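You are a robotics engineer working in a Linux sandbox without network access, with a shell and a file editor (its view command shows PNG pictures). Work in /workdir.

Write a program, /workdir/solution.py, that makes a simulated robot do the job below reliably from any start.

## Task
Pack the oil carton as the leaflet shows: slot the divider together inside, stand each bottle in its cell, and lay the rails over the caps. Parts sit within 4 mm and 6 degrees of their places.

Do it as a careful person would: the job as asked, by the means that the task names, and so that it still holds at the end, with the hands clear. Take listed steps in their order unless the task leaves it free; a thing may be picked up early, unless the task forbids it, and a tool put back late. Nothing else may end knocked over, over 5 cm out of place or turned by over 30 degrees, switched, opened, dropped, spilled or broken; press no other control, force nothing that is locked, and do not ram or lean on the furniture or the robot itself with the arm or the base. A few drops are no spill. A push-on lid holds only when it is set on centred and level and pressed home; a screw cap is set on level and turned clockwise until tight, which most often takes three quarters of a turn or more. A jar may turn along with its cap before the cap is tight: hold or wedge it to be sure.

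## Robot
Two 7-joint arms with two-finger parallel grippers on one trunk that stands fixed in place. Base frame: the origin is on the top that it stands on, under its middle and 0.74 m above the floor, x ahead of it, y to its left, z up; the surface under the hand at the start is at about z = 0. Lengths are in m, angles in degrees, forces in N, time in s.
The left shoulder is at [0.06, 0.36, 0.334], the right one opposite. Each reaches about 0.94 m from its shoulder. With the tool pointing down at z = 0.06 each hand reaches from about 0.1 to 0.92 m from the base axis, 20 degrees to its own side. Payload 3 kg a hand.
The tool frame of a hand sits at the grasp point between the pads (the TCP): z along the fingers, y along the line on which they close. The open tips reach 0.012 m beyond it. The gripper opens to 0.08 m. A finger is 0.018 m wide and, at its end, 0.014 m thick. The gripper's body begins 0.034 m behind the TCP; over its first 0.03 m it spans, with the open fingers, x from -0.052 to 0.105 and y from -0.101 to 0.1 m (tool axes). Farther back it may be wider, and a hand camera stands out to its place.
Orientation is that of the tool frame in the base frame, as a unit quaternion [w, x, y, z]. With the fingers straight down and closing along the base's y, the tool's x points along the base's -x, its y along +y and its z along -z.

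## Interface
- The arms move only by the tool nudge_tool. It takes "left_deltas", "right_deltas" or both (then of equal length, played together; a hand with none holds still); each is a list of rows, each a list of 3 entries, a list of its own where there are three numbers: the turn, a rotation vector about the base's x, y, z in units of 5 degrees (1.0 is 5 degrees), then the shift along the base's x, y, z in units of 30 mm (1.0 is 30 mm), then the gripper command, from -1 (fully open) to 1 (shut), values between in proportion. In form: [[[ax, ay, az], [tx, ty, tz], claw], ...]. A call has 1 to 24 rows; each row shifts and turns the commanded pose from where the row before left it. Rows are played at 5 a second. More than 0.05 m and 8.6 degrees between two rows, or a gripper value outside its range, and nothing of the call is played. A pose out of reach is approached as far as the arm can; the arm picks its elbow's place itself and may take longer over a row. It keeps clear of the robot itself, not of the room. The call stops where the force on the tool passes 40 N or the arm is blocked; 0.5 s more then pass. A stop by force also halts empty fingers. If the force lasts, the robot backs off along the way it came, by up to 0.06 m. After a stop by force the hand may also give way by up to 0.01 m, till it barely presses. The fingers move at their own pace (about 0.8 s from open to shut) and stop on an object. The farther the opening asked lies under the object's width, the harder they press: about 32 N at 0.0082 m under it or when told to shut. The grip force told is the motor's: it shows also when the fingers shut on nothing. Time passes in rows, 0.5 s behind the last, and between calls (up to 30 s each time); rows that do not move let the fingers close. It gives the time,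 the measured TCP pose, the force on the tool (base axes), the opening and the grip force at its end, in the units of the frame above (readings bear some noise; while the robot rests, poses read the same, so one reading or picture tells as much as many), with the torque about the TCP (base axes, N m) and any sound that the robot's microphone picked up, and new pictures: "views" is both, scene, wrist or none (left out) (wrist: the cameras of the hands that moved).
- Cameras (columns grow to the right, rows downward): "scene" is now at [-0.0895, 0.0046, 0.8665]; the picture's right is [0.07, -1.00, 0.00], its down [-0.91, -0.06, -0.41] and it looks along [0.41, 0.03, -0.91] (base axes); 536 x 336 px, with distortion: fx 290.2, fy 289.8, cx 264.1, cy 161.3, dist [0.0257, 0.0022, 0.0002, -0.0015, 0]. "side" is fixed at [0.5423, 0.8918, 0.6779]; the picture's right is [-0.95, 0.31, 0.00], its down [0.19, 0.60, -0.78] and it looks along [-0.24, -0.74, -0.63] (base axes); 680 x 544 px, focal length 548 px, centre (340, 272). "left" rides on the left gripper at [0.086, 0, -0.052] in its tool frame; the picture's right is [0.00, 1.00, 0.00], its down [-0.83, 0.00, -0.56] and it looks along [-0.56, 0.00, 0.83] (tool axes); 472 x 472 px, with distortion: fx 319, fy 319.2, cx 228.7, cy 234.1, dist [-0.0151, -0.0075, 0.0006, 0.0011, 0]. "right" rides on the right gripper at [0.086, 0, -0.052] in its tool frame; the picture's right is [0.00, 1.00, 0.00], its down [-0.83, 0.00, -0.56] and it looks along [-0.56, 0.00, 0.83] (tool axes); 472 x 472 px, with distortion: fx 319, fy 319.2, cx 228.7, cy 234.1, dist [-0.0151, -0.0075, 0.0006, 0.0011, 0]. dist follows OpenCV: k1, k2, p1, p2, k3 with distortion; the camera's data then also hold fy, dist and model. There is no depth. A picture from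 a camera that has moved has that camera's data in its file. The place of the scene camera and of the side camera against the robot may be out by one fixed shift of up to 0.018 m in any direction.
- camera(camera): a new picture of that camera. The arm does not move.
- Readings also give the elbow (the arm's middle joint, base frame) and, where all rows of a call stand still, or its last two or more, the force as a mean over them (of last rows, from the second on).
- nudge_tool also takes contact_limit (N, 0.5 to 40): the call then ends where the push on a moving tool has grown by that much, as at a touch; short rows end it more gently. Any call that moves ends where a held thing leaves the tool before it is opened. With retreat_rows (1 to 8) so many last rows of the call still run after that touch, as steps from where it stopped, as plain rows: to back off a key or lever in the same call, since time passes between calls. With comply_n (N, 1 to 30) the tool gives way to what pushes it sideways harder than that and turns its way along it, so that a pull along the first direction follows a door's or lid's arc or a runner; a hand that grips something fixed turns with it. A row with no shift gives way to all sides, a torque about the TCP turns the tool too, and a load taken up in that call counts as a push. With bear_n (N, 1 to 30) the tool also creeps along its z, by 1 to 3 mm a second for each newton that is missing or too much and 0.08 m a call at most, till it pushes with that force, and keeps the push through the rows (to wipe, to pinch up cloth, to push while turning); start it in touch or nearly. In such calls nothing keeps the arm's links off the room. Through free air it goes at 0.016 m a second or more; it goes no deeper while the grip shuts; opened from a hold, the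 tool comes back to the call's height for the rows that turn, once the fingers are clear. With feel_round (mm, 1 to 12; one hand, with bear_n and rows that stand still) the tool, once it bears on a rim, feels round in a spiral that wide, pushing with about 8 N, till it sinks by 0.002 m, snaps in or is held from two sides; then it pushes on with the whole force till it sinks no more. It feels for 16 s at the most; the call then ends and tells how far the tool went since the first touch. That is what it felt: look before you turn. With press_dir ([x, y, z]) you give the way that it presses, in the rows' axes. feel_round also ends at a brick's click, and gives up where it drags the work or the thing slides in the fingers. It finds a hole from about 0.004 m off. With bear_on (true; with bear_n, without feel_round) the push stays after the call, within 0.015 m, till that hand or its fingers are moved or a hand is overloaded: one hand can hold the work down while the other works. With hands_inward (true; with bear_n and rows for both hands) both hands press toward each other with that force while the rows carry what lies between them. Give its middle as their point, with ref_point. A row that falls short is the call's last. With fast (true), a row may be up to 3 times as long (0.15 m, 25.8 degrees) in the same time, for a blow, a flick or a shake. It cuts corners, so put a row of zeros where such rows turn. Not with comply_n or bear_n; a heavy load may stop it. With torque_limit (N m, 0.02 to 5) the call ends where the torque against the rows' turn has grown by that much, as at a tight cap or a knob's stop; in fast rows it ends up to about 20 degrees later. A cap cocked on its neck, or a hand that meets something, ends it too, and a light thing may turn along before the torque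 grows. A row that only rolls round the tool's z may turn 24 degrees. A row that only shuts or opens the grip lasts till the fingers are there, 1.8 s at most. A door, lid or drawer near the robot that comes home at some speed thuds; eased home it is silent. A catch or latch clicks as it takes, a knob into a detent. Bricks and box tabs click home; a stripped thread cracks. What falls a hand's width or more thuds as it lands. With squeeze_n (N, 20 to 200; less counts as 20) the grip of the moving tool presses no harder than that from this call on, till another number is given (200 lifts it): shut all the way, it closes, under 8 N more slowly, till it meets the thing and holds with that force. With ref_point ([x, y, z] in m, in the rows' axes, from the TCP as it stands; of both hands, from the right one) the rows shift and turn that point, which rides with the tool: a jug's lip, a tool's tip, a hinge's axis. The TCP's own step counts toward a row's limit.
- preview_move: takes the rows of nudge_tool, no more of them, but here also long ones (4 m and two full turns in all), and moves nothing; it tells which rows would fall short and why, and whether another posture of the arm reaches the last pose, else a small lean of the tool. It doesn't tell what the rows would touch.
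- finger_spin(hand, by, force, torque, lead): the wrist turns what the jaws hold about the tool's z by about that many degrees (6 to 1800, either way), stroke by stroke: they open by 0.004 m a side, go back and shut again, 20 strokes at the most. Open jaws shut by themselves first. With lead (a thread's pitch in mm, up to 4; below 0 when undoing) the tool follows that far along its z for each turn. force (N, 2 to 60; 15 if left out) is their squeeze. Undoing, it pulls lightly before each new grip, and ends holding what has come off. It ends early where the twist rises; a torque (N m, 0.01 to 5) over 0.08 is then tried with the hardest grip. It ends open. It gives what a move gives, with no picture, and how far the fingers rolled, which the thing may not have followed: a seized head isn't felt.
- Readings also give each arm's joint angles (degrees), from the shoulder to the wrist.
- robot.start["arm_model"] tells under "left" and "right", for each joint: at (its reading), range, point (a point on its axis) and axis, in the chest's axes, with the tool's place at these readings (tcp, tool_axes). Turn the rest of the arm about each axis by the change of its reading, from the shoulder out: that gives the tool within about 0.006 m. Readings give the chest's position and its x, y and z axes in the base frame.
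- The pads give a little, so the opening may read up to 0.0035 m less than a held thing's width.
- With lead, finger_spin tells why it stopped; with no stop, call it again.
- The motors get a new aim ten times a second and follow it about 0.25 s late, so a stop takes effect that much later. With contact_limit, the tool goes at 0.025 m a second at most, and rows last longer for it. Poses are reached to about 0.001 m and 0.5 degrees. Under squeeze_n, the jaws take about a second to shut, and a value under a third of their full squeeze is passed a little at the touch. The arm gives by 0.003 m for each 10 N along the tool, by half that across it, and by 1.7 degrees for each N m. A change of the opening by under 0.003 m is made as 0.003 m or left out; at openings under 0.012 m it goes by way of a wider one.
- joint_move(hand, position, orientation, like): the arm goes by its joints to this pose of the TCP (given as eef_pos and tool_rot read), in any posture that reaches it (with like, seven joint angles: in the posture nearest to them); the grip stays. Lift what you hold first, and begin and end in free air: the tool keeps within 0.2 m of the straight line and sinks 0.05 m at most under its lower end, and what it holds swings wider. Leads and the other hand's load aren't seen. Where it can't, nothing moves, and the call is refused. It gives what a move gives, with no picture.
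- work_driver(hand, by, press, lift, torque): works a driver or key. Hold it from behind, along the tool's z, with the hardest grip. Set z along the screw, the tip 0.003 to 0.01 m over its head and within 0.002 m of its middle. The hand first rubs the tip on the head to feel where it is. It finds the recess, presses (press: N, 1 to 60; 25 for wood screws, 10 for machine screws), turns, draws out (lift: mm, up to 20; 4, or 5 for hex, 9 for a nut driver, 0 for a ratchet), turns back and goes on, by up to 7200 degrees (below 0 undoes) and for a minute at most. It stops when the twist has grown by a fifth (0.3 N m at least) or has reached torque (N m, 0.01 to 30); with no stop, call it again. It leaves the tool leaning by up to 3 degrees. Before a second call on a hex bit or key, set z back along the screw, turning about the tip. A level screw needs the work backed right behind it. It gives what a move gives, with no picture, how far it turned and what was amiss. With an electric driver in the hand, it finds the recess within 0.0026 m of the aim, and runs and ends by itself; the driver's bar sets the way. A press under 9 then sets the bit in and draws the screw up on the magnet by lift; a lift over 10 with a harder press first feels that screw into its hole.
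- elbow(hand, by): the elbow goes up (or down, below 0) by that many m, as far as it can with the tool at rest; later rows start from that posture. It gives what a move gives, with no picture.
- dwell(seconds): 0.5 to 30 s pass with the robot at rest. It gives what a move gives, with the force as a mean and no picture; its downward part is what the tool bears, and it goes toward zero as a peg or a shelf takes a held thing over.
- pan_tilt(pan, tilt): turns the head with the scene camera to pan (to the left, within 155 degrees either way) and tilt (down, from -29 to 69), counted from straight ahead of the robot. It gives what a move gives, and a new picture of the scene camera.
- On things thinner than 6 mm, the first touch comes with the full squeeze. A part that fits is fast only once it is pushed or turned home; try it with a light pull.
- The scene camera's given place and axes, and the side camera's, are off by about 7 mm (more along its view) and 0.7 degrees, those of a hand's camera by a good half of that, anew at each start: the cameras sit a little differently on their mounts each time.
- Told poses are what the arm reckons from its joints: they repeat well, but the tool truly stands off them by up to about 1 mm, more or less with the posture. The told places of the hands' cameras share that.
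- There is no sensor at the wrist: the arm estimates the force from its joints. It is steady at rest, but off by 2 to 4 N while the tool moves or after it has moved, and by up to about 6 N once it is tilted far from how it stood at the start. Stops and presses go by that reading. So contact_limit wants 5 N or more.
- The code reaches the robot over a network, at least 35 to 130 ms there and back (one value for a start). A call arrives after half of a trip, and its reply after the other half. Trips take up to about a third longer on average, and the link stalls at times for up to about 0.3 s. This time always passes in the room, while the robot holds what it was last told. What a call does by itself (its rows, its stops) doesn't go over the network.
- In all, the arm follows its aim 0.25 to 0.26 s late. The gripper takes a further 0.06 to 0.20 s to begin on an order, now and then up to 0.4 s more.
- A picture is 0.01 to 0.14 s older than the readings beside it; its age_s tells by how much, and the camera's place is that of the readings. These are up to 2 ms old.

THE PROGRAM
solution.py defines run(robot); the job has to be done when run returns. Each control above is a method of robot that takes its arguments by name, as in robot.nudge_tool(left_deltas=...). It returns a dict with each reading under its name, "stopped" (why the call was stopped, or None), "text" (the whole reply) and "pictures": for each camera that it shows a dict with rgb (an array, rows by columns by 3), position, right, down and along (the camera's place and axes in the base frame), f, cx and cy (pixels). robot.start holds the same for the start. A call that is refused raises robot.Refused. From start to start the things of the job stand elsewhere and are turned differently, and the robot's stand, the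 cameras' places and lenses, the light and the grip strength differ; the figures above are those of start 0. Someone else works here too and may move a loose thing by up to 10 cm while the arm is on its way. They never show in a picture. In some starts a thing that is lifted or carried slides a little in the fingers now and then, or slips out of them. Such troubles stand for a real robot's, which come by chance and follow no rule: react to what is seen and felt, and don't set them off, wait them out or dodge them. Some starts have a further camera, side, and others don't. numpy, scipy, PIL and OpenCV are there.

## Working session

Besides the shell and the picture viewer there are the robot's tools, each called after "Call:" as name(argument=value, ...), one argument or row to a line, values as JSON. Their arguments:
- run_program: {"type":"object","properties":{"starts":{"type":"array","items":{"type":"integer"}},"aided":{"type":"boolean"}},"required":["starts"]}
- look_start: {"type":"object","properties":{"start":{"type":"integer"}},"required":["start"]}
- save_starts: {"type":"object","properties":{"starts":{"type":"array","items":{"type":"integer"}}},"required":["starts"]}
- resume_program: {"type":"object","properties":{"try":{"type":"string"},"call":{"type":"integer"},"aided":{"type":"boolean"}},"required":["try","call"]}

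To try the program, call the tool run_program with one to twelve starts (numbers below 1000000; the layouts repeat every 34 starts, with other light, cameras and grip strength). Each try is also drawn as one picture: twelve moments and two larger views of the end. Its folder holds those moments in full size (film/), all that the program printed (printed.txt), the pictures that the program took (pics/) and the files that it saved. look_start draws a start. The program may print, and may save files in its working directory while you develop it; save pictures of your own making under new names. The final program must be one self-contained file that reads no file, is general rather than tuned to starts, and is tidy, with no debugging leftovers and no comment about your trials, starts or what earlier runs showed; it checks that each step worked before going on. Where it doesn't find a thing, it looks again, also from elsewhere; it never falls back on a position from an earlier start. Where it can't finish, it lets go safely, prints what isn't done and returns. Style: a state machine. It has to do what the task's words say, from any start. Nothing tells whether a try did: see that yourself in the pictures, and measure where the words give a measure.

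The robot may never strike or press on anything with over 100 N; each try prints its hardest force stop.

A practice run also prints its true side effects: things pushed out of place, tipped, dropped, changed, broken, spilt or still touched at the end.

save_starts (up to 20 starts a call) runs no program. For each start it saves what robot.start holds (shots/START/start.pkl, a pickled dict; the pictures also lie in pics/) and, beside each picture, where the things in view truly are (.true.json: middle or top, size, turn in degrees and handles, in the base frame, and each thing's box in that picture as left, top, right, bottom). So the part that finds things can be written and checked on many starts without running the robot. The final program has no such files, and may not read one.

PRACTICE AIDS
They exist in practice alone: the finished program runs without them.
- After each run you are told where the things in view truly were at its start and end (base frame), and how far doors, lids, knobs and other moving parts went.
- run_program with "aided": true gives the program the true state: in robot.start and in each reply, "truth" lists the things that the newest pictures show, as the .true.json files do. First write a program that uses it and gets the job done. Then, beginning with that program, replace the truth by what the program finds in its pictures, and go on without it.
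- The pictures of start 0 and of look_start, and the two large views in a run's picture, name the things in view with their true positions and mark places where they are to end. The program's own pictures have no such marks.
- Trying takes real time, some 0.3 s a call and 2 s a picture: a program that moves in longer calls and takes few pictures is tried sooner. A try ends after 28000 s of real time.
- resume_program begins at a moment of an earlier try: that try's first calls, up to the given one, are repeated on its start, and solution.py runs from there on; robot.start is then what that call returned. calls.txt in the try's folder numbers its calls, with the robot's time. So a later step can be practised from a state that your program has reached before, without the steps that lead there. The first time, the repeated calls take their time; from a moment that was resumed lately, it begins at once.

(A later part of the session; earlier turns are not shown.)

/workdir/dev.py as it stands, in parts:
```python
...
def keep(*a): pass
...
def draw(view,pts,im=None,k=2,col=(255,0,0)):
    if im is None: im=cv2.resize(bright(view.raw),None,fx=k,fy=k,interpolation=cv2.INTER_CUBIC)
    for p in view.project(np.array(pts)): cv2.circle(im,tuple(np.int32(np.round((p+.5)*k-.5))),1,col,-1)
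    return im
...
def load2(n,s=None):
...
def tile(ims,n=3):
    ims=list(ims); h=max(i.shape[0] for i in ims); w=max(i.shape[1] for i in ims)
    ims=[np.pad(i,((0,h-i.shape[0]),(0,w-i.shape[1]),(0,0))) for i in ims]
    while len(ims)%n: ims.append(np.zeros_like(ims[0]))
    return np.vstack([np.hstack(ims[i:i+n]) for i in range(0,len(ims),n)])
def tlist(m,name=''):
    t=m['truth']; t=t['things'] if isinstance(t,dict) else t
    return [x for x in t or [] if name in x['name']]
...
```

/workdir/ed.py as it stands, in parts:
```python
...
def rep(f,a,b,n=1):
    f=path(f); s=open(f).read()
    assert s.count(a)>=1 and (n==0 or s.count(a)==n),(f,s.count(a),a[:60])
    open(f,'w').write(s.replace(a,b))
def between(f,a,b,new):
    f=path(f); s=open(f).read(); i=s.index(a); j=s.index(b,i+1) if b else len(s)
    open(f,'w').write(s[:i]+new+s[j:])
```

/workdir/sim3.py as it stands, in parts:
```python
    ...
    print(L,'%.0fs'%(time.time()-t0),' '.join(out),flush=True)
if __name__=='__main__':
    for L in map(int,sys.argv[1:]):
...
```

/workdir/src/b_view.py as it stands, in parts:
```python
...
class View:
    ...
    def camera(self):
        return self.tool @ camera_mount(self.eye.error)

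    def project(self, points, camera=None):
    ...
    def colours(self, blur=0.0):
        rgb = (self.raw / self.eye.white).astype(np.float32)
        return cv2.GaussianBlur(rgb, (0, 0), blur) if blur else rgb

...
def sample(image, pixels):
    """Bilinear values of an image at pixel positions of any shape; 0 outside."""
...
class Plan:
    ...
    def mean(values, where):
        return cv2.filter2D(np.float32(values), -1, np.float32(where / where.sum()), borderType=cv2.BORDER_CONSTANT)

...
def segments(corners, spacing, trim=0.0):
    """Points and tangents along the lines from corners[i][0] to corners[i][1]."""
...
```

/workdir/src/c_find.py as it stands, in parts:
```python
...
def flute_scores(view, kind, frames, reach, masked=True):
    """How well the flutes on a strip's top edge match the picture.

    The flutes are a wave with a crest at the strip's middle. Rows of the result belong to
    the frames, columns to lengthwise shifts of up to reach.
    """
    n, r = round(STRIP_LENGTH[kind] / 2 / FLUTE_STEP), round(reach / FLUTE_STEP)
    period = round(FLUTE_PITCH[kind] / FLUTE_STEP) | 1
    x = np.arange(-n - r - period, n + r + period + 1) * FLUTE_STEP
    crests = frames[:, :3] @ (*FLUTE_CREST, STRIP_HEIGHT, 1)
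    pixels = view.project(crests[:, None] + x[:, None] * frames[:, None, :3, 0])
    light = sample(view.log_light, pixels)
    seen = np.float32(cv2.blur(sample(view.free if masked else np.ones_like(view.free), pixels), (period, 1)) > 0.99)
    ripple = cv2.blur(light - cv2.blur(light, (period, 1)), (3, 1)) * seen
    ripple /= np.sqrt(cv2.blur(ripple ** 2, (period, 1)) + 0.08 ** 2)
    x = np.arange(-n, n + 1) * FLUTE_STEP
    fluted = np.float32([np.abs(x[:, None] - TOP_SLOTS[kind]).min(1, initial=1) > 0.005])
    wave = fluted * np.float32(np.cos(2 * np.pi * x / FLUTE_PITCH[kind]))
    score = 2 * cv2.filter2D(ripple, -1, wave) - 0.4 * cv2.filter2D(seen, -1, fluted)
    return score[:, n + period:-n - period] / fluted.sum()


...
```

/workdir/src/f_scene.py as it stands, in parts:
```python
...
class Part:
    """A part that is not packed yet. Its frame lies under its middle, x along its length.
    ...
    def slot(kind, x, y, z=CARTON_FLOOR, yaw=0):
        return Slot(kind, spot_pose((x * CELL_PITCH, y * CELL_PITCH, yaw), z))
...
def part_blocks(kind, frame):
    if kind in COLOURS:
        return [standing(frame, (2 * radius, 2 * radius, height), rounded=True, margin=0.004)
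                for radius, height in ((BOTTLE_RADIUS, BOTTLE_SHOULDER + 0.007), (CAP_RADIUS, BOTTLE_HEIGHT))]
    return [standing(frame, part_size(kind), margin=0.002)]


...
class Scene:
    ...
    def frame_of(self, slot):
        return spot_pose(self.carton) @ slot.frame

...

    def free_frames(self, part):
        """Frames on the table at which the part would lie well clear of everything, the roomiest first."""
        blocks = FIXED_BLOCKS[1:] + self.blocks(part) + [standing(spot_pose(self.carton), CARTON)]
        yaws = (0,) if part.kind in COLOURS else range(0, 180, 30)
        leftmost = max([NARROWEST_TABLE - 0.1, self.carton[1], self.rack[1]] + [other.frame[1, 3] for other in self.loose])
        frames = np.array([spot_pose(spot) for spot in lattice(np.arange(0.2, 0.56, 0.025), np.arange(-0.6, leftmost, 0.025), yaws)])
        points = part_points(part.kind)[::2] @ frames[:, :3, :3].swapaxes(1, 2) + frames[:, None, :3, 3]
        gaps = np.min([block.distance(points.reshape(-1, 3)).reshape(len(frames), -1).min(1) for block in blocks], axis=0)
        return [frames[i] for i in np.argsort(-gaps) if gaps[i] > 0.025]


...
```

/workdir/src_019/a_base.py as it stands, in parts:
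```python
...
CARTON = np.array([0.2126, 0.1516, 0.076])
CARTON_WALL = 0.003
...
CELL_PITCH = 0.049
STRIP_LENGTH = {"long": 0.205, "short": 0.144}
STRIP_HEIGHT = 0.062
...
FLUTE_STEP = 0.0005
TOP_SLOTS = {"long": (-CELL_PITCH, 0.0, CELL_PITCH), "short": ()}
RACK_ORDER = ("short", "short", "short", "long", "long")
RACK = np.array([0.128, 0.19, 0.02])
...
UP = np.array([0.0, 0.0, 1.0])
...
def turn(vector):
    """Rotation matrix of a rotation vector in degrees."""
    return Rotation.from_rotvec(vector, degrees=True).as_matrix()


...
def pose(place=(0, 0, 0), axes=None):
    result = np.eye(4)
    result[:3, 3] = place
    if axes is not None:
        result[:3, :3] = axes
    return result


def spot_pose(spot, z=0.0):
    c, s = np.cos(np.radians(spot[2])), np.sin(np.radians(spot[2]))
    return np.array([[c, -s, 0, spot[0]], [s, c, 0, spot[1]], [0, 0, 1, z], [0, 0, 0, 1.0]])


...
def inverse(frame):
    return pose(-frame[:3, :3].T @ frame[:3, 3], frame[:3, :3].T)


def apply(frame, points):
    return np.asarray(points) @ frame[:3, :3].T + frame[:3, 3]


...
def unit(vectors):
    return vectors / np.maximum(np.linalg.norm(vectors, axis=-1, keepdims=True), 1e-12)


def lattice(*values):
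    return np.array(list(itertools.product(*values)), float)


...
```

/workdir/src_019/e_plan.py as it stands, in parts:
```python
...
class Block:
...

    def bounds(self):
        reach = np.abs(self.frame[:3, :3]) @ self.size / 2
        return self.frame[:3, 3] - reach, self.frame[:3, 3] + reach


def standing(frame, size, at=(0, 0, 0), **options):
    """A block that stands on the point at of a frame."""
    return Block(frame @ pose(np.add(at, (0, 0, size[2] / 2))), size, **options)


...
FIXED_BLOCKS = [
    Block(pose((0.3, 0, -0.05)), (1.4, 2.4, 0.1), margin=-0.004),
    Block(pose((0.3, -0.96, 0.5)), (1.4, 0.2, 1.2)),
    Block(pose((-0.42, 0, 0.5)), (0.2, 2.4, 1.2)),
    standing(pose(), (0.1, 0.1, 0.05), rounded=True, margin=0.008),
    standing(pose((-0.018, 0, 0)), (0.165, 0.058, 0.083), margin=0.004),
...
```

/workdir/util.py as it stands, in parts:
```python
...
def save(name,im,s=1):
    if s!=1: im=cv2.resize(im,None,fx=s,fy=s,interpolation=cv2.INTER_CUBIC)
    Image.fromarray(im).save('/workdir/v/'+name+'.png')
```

View /workdir/v/a.png

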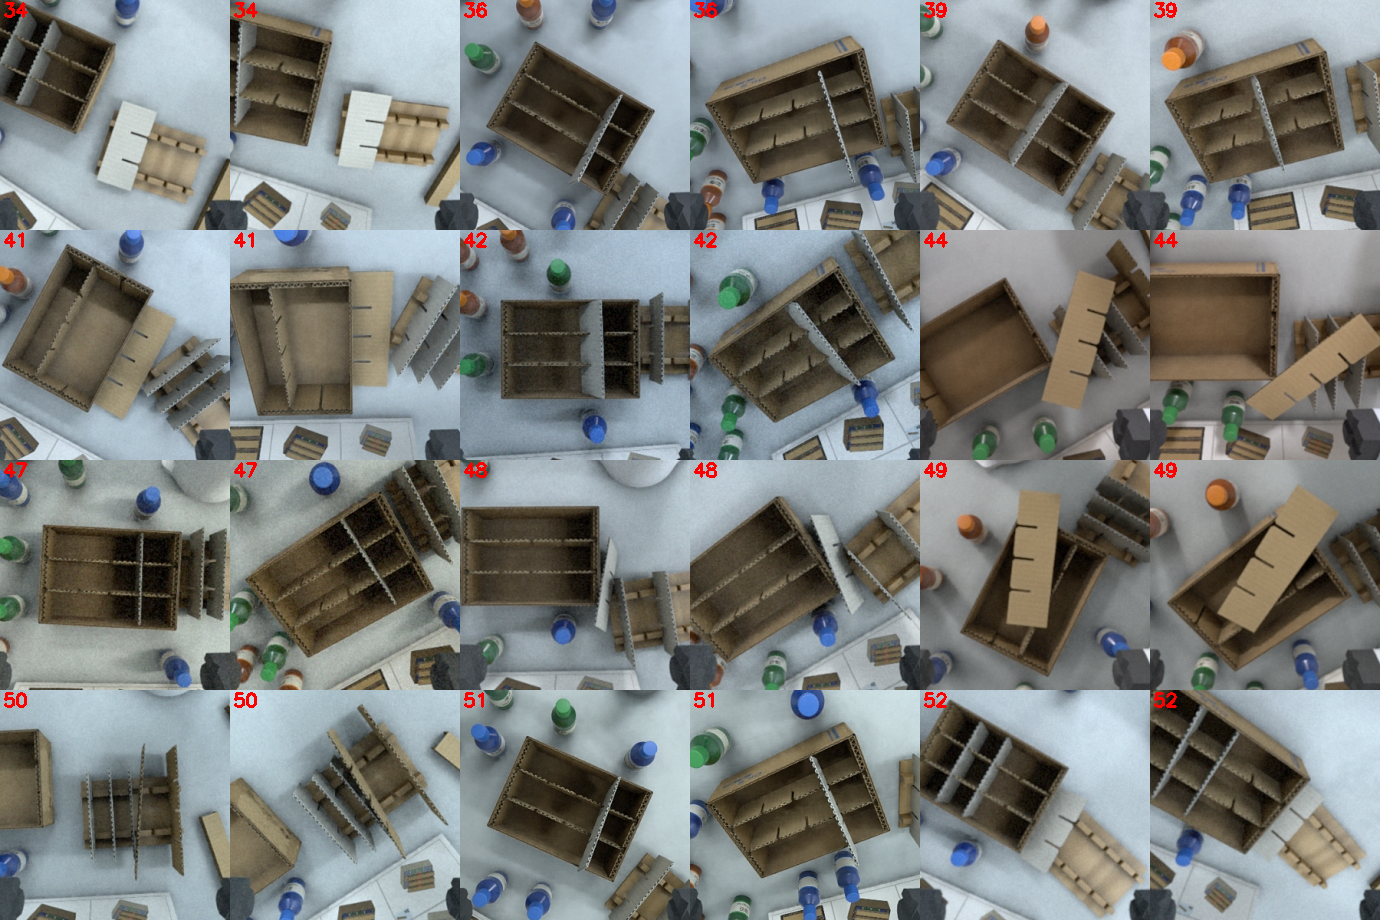

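```bash
cd /workdir && cat > src/e_stray.py <<'E'


# ---------------------------------------------------------------- finding a part that has come to lie anyhow

class EdgeMap:
    """The edges in a view that the known blocks don't account for."""

    def __init__(self, view, blocks):
        self.view, self.camera = view, view.camera
        rows, columns = np.indices(view.raw.shape[:2], np.float32)
        rays = unit(np.dstack([(np.dstack([columns, rows]) - view.centre) / view.focal, np.ones_like(rows)]))
        depth = np.min([block.depths(self.camera, rays[::2, ::2]) for block in blocks], axis=0)
        depth = cv2.resize(np.float32(depth), rays.shape[1::-1], interpolation=cv2.INTER_NEAREST) * (view.free > 0)
        novel = np.ones_like(depth)
        for block in blocks:
            corners = view.project(apply(block.frame, lattice(*np.outer(block.size, (-0.5, 0.5)))))
            lines = [corners[[a, b]] for a, b in itertools.combinations(range(8), 2) if a ^ b in (1, 2, 4)]
            cv2.polylines(novel, np.int32(np.round(lines)), False, 0.3, 4)
        slopes = np.stack(np.gradient(np.log(view.colours(0.9) + 0.2), axis=(1, 0)))
        tensor = np.dstack([(slopes[i] * slopes[j]).mean(-1) for i, j in ((0, 0), (0, 1), (1, 1))])
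        self.layers = {blur: np.dstack([cv2.GaussianBlur(tensor, (0, 0), blur), depth, novel, view.brown()]) for blur in (0.6, 2)}

    def read(self, points, tangents, blur):
        """At the points: the edge strength across and along the tangents, whether they show, are novel and are brown."""
        pixels = self.view.project(points, self.camera)
        u, v = np.moveaxis(unit(self.view.project(points + 0.001 * tangents, self.camera) - pixels), -1, 0)
        xx, xy, yy, depth, novel, brown = np.moveaxis(sample(self.layers[blur], pixels), -1, 0)
        along = u * u * xx + 2 * u * v * xy + v * v * yy
        across, along = (np.sqrt(np.maximum(energy, 0)) for energy in (xx + yy - along, along))
        shown = np.linalg.norm(points - self.camera[:3, 3], axis=-1) < depth + 0.004
        return across / (across + 0.02), along / (along + 0.02), shown, novel, brown

    def edge_evidence(self, points, tangents, blur):
        across, along, shown, novel, _ = self.read(points, tangents, blur)
        evidence = across - 0.4 * along - 0.3
        return shown * np.minimum(evidence, novel * evidence)


def stray_lines(maps, centre, most):
    """Straight edges in space near the centre, as (point, direction); the clearest first."""
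    found = []
    for source in maps:
        view, eye = source.view, source.camera[:3, 3]
        for tint in ((0.33, 0.33, 0.33), (0, 0, 1)):
            grey = np.uint8(np.clip(100 * np.log(view.colours() @ np.float32(tint) + 0.2) + 160, 0, 255))
            for ends in cv2.createLineSegmentDetector(scale=0.6, quant=1.0).detect(grey)[0].reshape(-1, 2, 2):
                rays = np.c_[(ends - view.centre) / view.focal, (1, 1)] @ source.camera[:3, :3].T
                a, b = (eye + (z[:, None] - eye[2]) / ray[2] * ray for z, ray in zip(HEIGHT_PAIRS.T, rays))
                length = np.linalg.norm(b - a, axis=1)
                fitting = (length > 0.025) & (np.abs(b - a)[:, 2] < 0.7 * length) & (np.linalg.norm((a + b)[:, :2] / 2 - centre[:2], axis=1) < 0.22)
                if np.linalg.norm(ends[1] - ends[0]) > 22 and fitting.any():
                    a, b, length = a[fitting, None], b[fitting, None], length[fitting]
                    points = a + np.linspace(0, 1, 8)[:, None] * (b - a)
                    scores = sum(m.edge_evidence(points, unit(b - a), 0.6).mean(1) for m in maps)
                    i = scores.argmax()
                    found.append((scores[i] * np.sqrt(min(length[i], 0.1)), (a + b)[i, 0] / 2, unit(b - a)[i, 0]))
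    lines = []
    for _, point, direction in sorted(found, key=lambda item: -item[0]):
        if not any(abs(direction @ d) > 0.998 and np.linalg.norm(np.cross(point - p, d)) < 0.004 for p, d in lines):
            lines.append((point, direction))
    return lines[:most]


HEIGHT_PAIRS = lattice(*[np.arange(0.002, 0.14, 0.004)] * 2)


def plate_scores(maps, kind, frames, blur, spacing):
    """Evidence for a strip at each of the frames: edges along its outline and its slots, and an even face between."""
    half = STRIP_LENGTH[kind] / 2
    corners = np.array([(half, 0, 0), (half, 0, STRIP_HEIGHT), (-half, 0, STRIP_HEIGHT), (-half, 0, 0)])
    lines = list(zip(corners, np.roll(corners, -1, 0))) + [((x, 0, z), (x, 0, STRIP_HEIGHT / 2)) for x, z in SLOTS[kind]]
    points, tangents = segments(lines, spacing, 0.004)
    face = lattice(np.linspace(0.007 - half, half - 0.007, round(half / spacing)), (0,), (0.008, 0.023, 0.039, 0.054))
    face = face[np.all([np.abs(face[:, 0] - x) > 0.006 for x, _ in SLOTS[kind]], axis=0)]
    axes = frames[:, :3, :3].swapaxes(1, 2)
    total = 0
    for edges in maps:
        total += edges.edge_evidence(points @ axes + frames[:, None, :3, 3], tangents @ axes, blur).sum(1)
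        across, along, shown, _, brown = edges.read(face @ axes + frames[:, None, :3, 3], axes[:, :1], 0.6)
        facing = np.abs((unit(edges.camera[:3, 3] - frames[:, :3, 3]) * axes[:, 1]).sum(1))
        even = np.minimum(0.1, 0.45 - np.maximum(across, along)) - 0.3 * np.abs(brown - (kind == "long"))
        total += (even * shown).sum(1) * np.clip(3 * facing - 0.5, 0, 1)
    return total * spacing / (4 * half + 2 * STRIP_HEIGHT) / len(maps)


def refine_plate(maps, kind, frame):
    """Shifts and turns the frame to where the evidence is best."""
    moves = np.vstack([np.zeros(6), np.random.default_rng(0).normal(size=(150, 6))]) * (1, 1, 1, 1500, 600, 600)
    middle = pose(STRIP_HEIGHT / 2 * UP)
    for size in np.geomspace(0.003, 0.0003, 12):
        steps = np.tile(np.eye(4), (len(moves), 1, 1))
        steps[:, :3, :3], steps[:, :3, 3] = turn(size * moves[:, 3:]), size * moves[:, :3]
        frames = frame @ middle @ steps @ inverse(middle)
        scores = plate_scores(maps, kind, frames, 2 if size > 0.0015 else 0.6, 0.007)
        frame = frames[scores.argmax()]
    return frame, scores.max()


def find_stray(maps, kind, centre):
    """The frame of a strip that lies or leans somewhere near the centre, and the evidence for it."""
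    half, found = STRIP_LENGTH[kind] / 2, []
    for point, direction in stray_lines(maps, centre, 30):
        side = unit(np.cross(UP, direction))
        edge = pose(point, np.c_[direction, side, np.cross(direction, side)])
        frames = np.array([edge @ pose(axes=turn([roll, 0, 0])) @ pose((along, 0, -STRIP_HEIGHT))
                           for roll in range(-110, 111, 5) for along in np.arange(0.01 - half, half - 0.01, 0.006)])
        scores = plate_scores(maps, kind, frames, 2, 0.016)
        found.append((scores.max(), frames[scores.argmax()]))
    over = pose(STRIP_HEIGHT * UP, turn([180, 0, 0]))
    found = [refine_plate(maps, kind, frame @ flip) for _, frame in sorted(found, key=lambda item: -item[0])[:4] for flip in (np.eye(4), over)]
    keep('strays', found)  #D
    return max(found, key=lambda item: item[1] + 0.01 * item[0][2, 2], default=(None, 0))
E
cat > p.py <<'E'
from ed import *
rep('a_base.py','''TOP_SLOTS = {"long": (-CELL_PITCH, 0.0, CELL_PITCH), "short": ()}
''','''SLOTS = {"long": [(x * CELL_PITCH, STRIP_HEIGHT) for x in (-1, 0, 1)], "short": [(x * CELL_PITCH, 0) for x in (-0.5, 0.5)]}
''')
rep('c_find.py','''np.abs(x[:, None] - TOP_SLOTS[kind]).min(1, initial=1)''','''np.abs(x[:, None] - [at for at, z in SLOTS[kind] if z]).min(1, initial=1)''')
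rep('e_plan.py','''    def bounds(self):''','''    def depths(self, camera, rays):
        """How far the rays, given in the camera's axes, go until they meet the box; 2 m where they miss it."""
        local = inverse(self.frame) @ camera
        ends = [(side * np.array(self.size) / 2 - local[:3, 3]) / (rays @ local[:3, :3].T + 1e-9) for side in (-1, 1)]
        near, far = np.minimum(*ends).max(-1), np.maximum(*ends).min(-1)
        return np.where((0 < near) & (near < far), near, 2)

    def bounds(self):''')
rep('f_scene.py','''    def free_frames(self, part):''','''    def sights(self, without=None):
        """The known things as boxes of their true size, for telling what they hide in a picture."""
        frame, (length, width, height) = spot_pose(self.carton), CARTON
        blocks = [FIXED_BLOCKS[0], standing(spot_pose(self.rack), RACK * (1, 1, 0.2))]
        for side in (-1, 1):
            blocks += [standing(frame, (0.009, width, height), (side * (length - 0.009) / 2, 0, 0)),
                       standing(frame, (length, CARTON_WALL, height), (0, side * (width - CARTON_WALL) / 2, 0))]
        parts = self.loose + [Part(slot.kind, self.frame_of(slot)) for slot in self.slots if slot.filled]
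        return blocks + [block for part in parts if part is not without for block in part_blocks(part.kind, part.frame)]

    def free_frames(self, part):''')
E
python p.py; cat > t26.py <<'E'
import dev,time
from dev import *
K={}
dev.keep=lambda n,x:K.__setitem__(n,x)
def case(run,s):
    V,D=load2(run,s); I=[i for i,m in enumerate(D['views']) if m['state']=='RUMMAGE'][:5]; m=D['views'][I[0]]; k=D['keep']['scene'][-1]
    sc=Scene(); sc.carton,sc.rack=k['carton'],k['rack']; sc.loose=[Part(*p) for p in k['loose']]
    for sl,fl in zip(sc.slots,m['filled']): sl.filled=fl
    return [V[i] for i in I],sc,m['kind'],np.array(D['keep']['target'][0]),m
def plate(kind,f):
    h=STRIP_LENGTH[kind]/2; c=np.array([(h,0,0),(h,0,STRIP_HEIGHT),(-h,0,STRIP_HEIGHT),(-h,0,0)])
    return apply(f,segments(list(zip(c,np.roll(c,-1,0)))+[((x,0,z),(x,0,0.031)) for x,z in SLOTS[kind]],0.006)[0])
if __name__=='__main__':
  ims=[]
  for s in map(int,sys.argv[2:]):
    views,sc,kind,target,m=case(21,s); t=time.time()
    maps=[EdgeMap(v,sc.sights()) for v in views]; t1=time.time()
    f,score=find_stray(maps,kind,target); c=apply(f,(0,0,0.031))
    T=min((x for v in views for x in tlist(v.m,kind)),key=lambda x:np.linalg.norm(c-x['centre']))
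    print(s,kind,round(score,3),'err',(c-T['centre'])*1000,'tilt',round(np.degrees(np.arccos(f[2,2]))),T['tilt'],'others',np.round([x[1] for x in K['strays']],2),round(t1-t,1),round(time.time()-t1,1),flush=True)
    for v in views[:2]:
        im=draw(v,plate(kind,f),k=1); im=cv2.resize(im[80:380,86:386],(230,230),interpolation=cv2.INTER_AREA); cv2.putText(im,str(s),(3,16),0,0.6,(255,0,0),2); ims.append(im)
  save(sys.argv[1],tile(ims,6))
E
export OMP_NUM_THREADS=1; python t26.py a 34 36 39 41 42 44 > v/o1 2>&1 & python t26.py b 47 48 49 50 51 52 > v/o2 2>&1; wait; cat v/o1 v/o2
```

```text
34 short 0.482 err [-1.33 -0.55  0.72] tilt 89 90 others [0.48 0.41 0.48 0.41 0.41 0.48 0.41 0.48] 1.4 7.5
36 short 0.284 err [-0.34  1.91 -1.01] tilt 21 22 others [0.28 0.25 0.28 0.25 0.28 0.25 0.28 0.25] 1.3 7.4
39 short 0.235 err [ 1.37  1.08 -2.2 ] tilt 15 12 others [0.23 0.21 0.14 0.13 0.14 0.11 0.14 0.13] 1.3 7.4
41 long 0.243 err [0.63 0.14 1.69] tilt 92 96 others [0.17 0.16 0.12 0.1  0.19 0.24 0.16 0.16] 1.4 9.4
42 short 0.222 err [0.19 0.69 0.11] tilt 29 26 others [0.11 0.1  0.22 0.2  0.14 0.15 0.04 0.04] 1.3 6.8
44 long 0.385 err [-0.75  1.45 -0.21] tilt 97 96 others [0.32 0.39 0.32 0.39 0.32 0.39 0.32 0.39] 1.4 9.9
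47 short 0.209 err [ 215.68 -129.89   40.15] tilt 111 0 others [0.19 0.21 0.14 0.14 0.14 0.16 0.15 0.17] 1.4 7.0
48 short 0.264 err [-0.96  2.3   0.34] tilt 28 29 others [0.26 0.23 0.26 0.23 0.17 0.18 0.16 0.15] 1.4 7.8
49 long 0.457 err [-0.09  0.14 -0.5 ] tilt 91 90 others [0.46 0.37 0.46 0.37 0.46 0.37 0.46 0.37] 1.3 9.4
50 long 0.169 err [168.1  -91.24 -80.28] tilt 20 5 others [0.17 0.16 0.12 0.11 0.15 0.12 0.12 0.11] 1.4 9.8
51 short 0.284 err [-0.25  0.9   0.23] tilt 22 22 others [0.28 0.26 0.28 0.26 0.28 0.26 0.27 0.24] 1.4 7.0
52 short 0.144 err [178.11  -5.34 -49.17] tilt 10 117 others [0.07 0.06 0.14 0.15 0.14 0.15 0.07 0.1 ] 1.4 7.5
```

```bash
cd /workdir && ls && wc -l src/*.py && cat build.py && cat drop1.py
```

```text
build.py
built
cal1.py
cal2.py
cal3.py
chk.py
dev.py
devhook.py
drop1.py
ed.py
ends.py
ev.py
eyes.pkl
g_old.py
lay0.pkl
lay1.pkl
lay10.pkl
lay11.pkl
lay12.pkl
lay13.pkl
lay14.pkl
lay15.pkl
lay16.pkl
lay17.pkl
lay18.pkl
lay19.pkl
lay2.pkl
lay20.pkl
lay21.pkl
lay22.pkl
lay23.pkl
lay24.pkl
lay25.pkl
lay26.pkl
lay27.pkl
lay28.pkl
lay29.pkl
lay3.pkl
lay30.pkl
lay31.pkl
lay32.pkl
lay33.pkl
lay4.pkl
lay5.pkl
lay6.pkl
lay7.pkl
lay8.pkl
lay9.pkl
lg.sh
lib0.py
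p.py
pics
probe.py
runs
s0.txt
s1.txt
shots
show.py
show2.py
sim.py
sim2.py
sim3.py
sim4.py
sim5.py
solution.py
src
src_014
src_019
start0
t.py
t1.py
t10.py
t11.py
t12.py
t13.py
t14.py
t15.py
t16.py
t17.py
t18.py
t19.py
t2.py
t20.py
t21.py
t22.py
t23.py
t24.py
t25.py
t26.py
t3.py
t4.py
t5.py
t6.py
t7.py
t8.py
t9.py
tex.pkl
util.py
v
why.py
   128 src/a_base.py
   314 src/b_view.py
   460 src/c_find.py
   176 src/d_arm.py
   177 src/e_plan.py
   112 src/e_stray.py
   384 src/f_scene.py
   187 src/g_crew.py
   437 src/h_job.py
  2375 total
import glob,sys,re
s=''.join(open(f).read() for f in sorted(glob.glob('/workdir/src/*.py')))
if sys.argv[1]=='final':
    s=''.join(l for l in s.splitlines(True) if not l.rstrip().endswith('#D'))
    s=re.sub(r'\n{4,}','\n\n\n',s)
else:
    s+=open('/workdir/devhook.py').read()+''.join('\n'+a+'\n' for a in sys.argv[2:])
compile(s,'solution.py','exec'); open('/workdir/solution.py','w').write(s)
def preset(job):
    rng = np.random.default_rng(int(job.arms[0].tool[0, 3] * 1e5))
    which, frac = rng.integers(0, 5), rng.uniform(0.05, 1.15)
    travel0 = job.crew.travel
    class Done(Exception): pass
    def carry():
        if sum(s.filled for s in job.scene.slots) != which: return Job.carry(job)
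        arm = job.move.arm
        def fake(a, joints):
            if a is not arm: return travel0(a, joints)
            goal = arm.chain.forward(joints)[0][0]
            rows = arm.rows((goal,), 0.04)
            k = min(int(frac * len(rows)), len(rows))
            rows = rows[:k + 3] + [[[0.0] * 3, [0.0] * 3, 1.0]] * 2
            arm.play([[r[0], r[1], 1.0 if i < k else 0.7] for i, r in enumerate(rows)])
            raise Done
        job.crew.travel = fake
        try: Job.carry(job)
        except Done: pass
        job.crew.travel = travel0
        say('DROPPED', which, round(frac, 2), arm.tool[:3, 3] * 1000)
        target = (*arm.tool[:2, 3], 0.05); keep('target', target); keep('scene', job.scene)
        arm.load = None; arm.rise_to(0.25); arm.grip(FULL_OPENING); DEV['state'] = 'RUMMAGE'
        job.crew.look_with(job.arms, target, 0.4, range(0, 360, 30))
        for yaw in (0, 90, 180, 270):
            job.crew.look_with(job.arms, target, 0.36, yaw + np.array((0, -20, 20, -35, 35)), (5, 15))
        return State.STOP
    job.carry = carry
```

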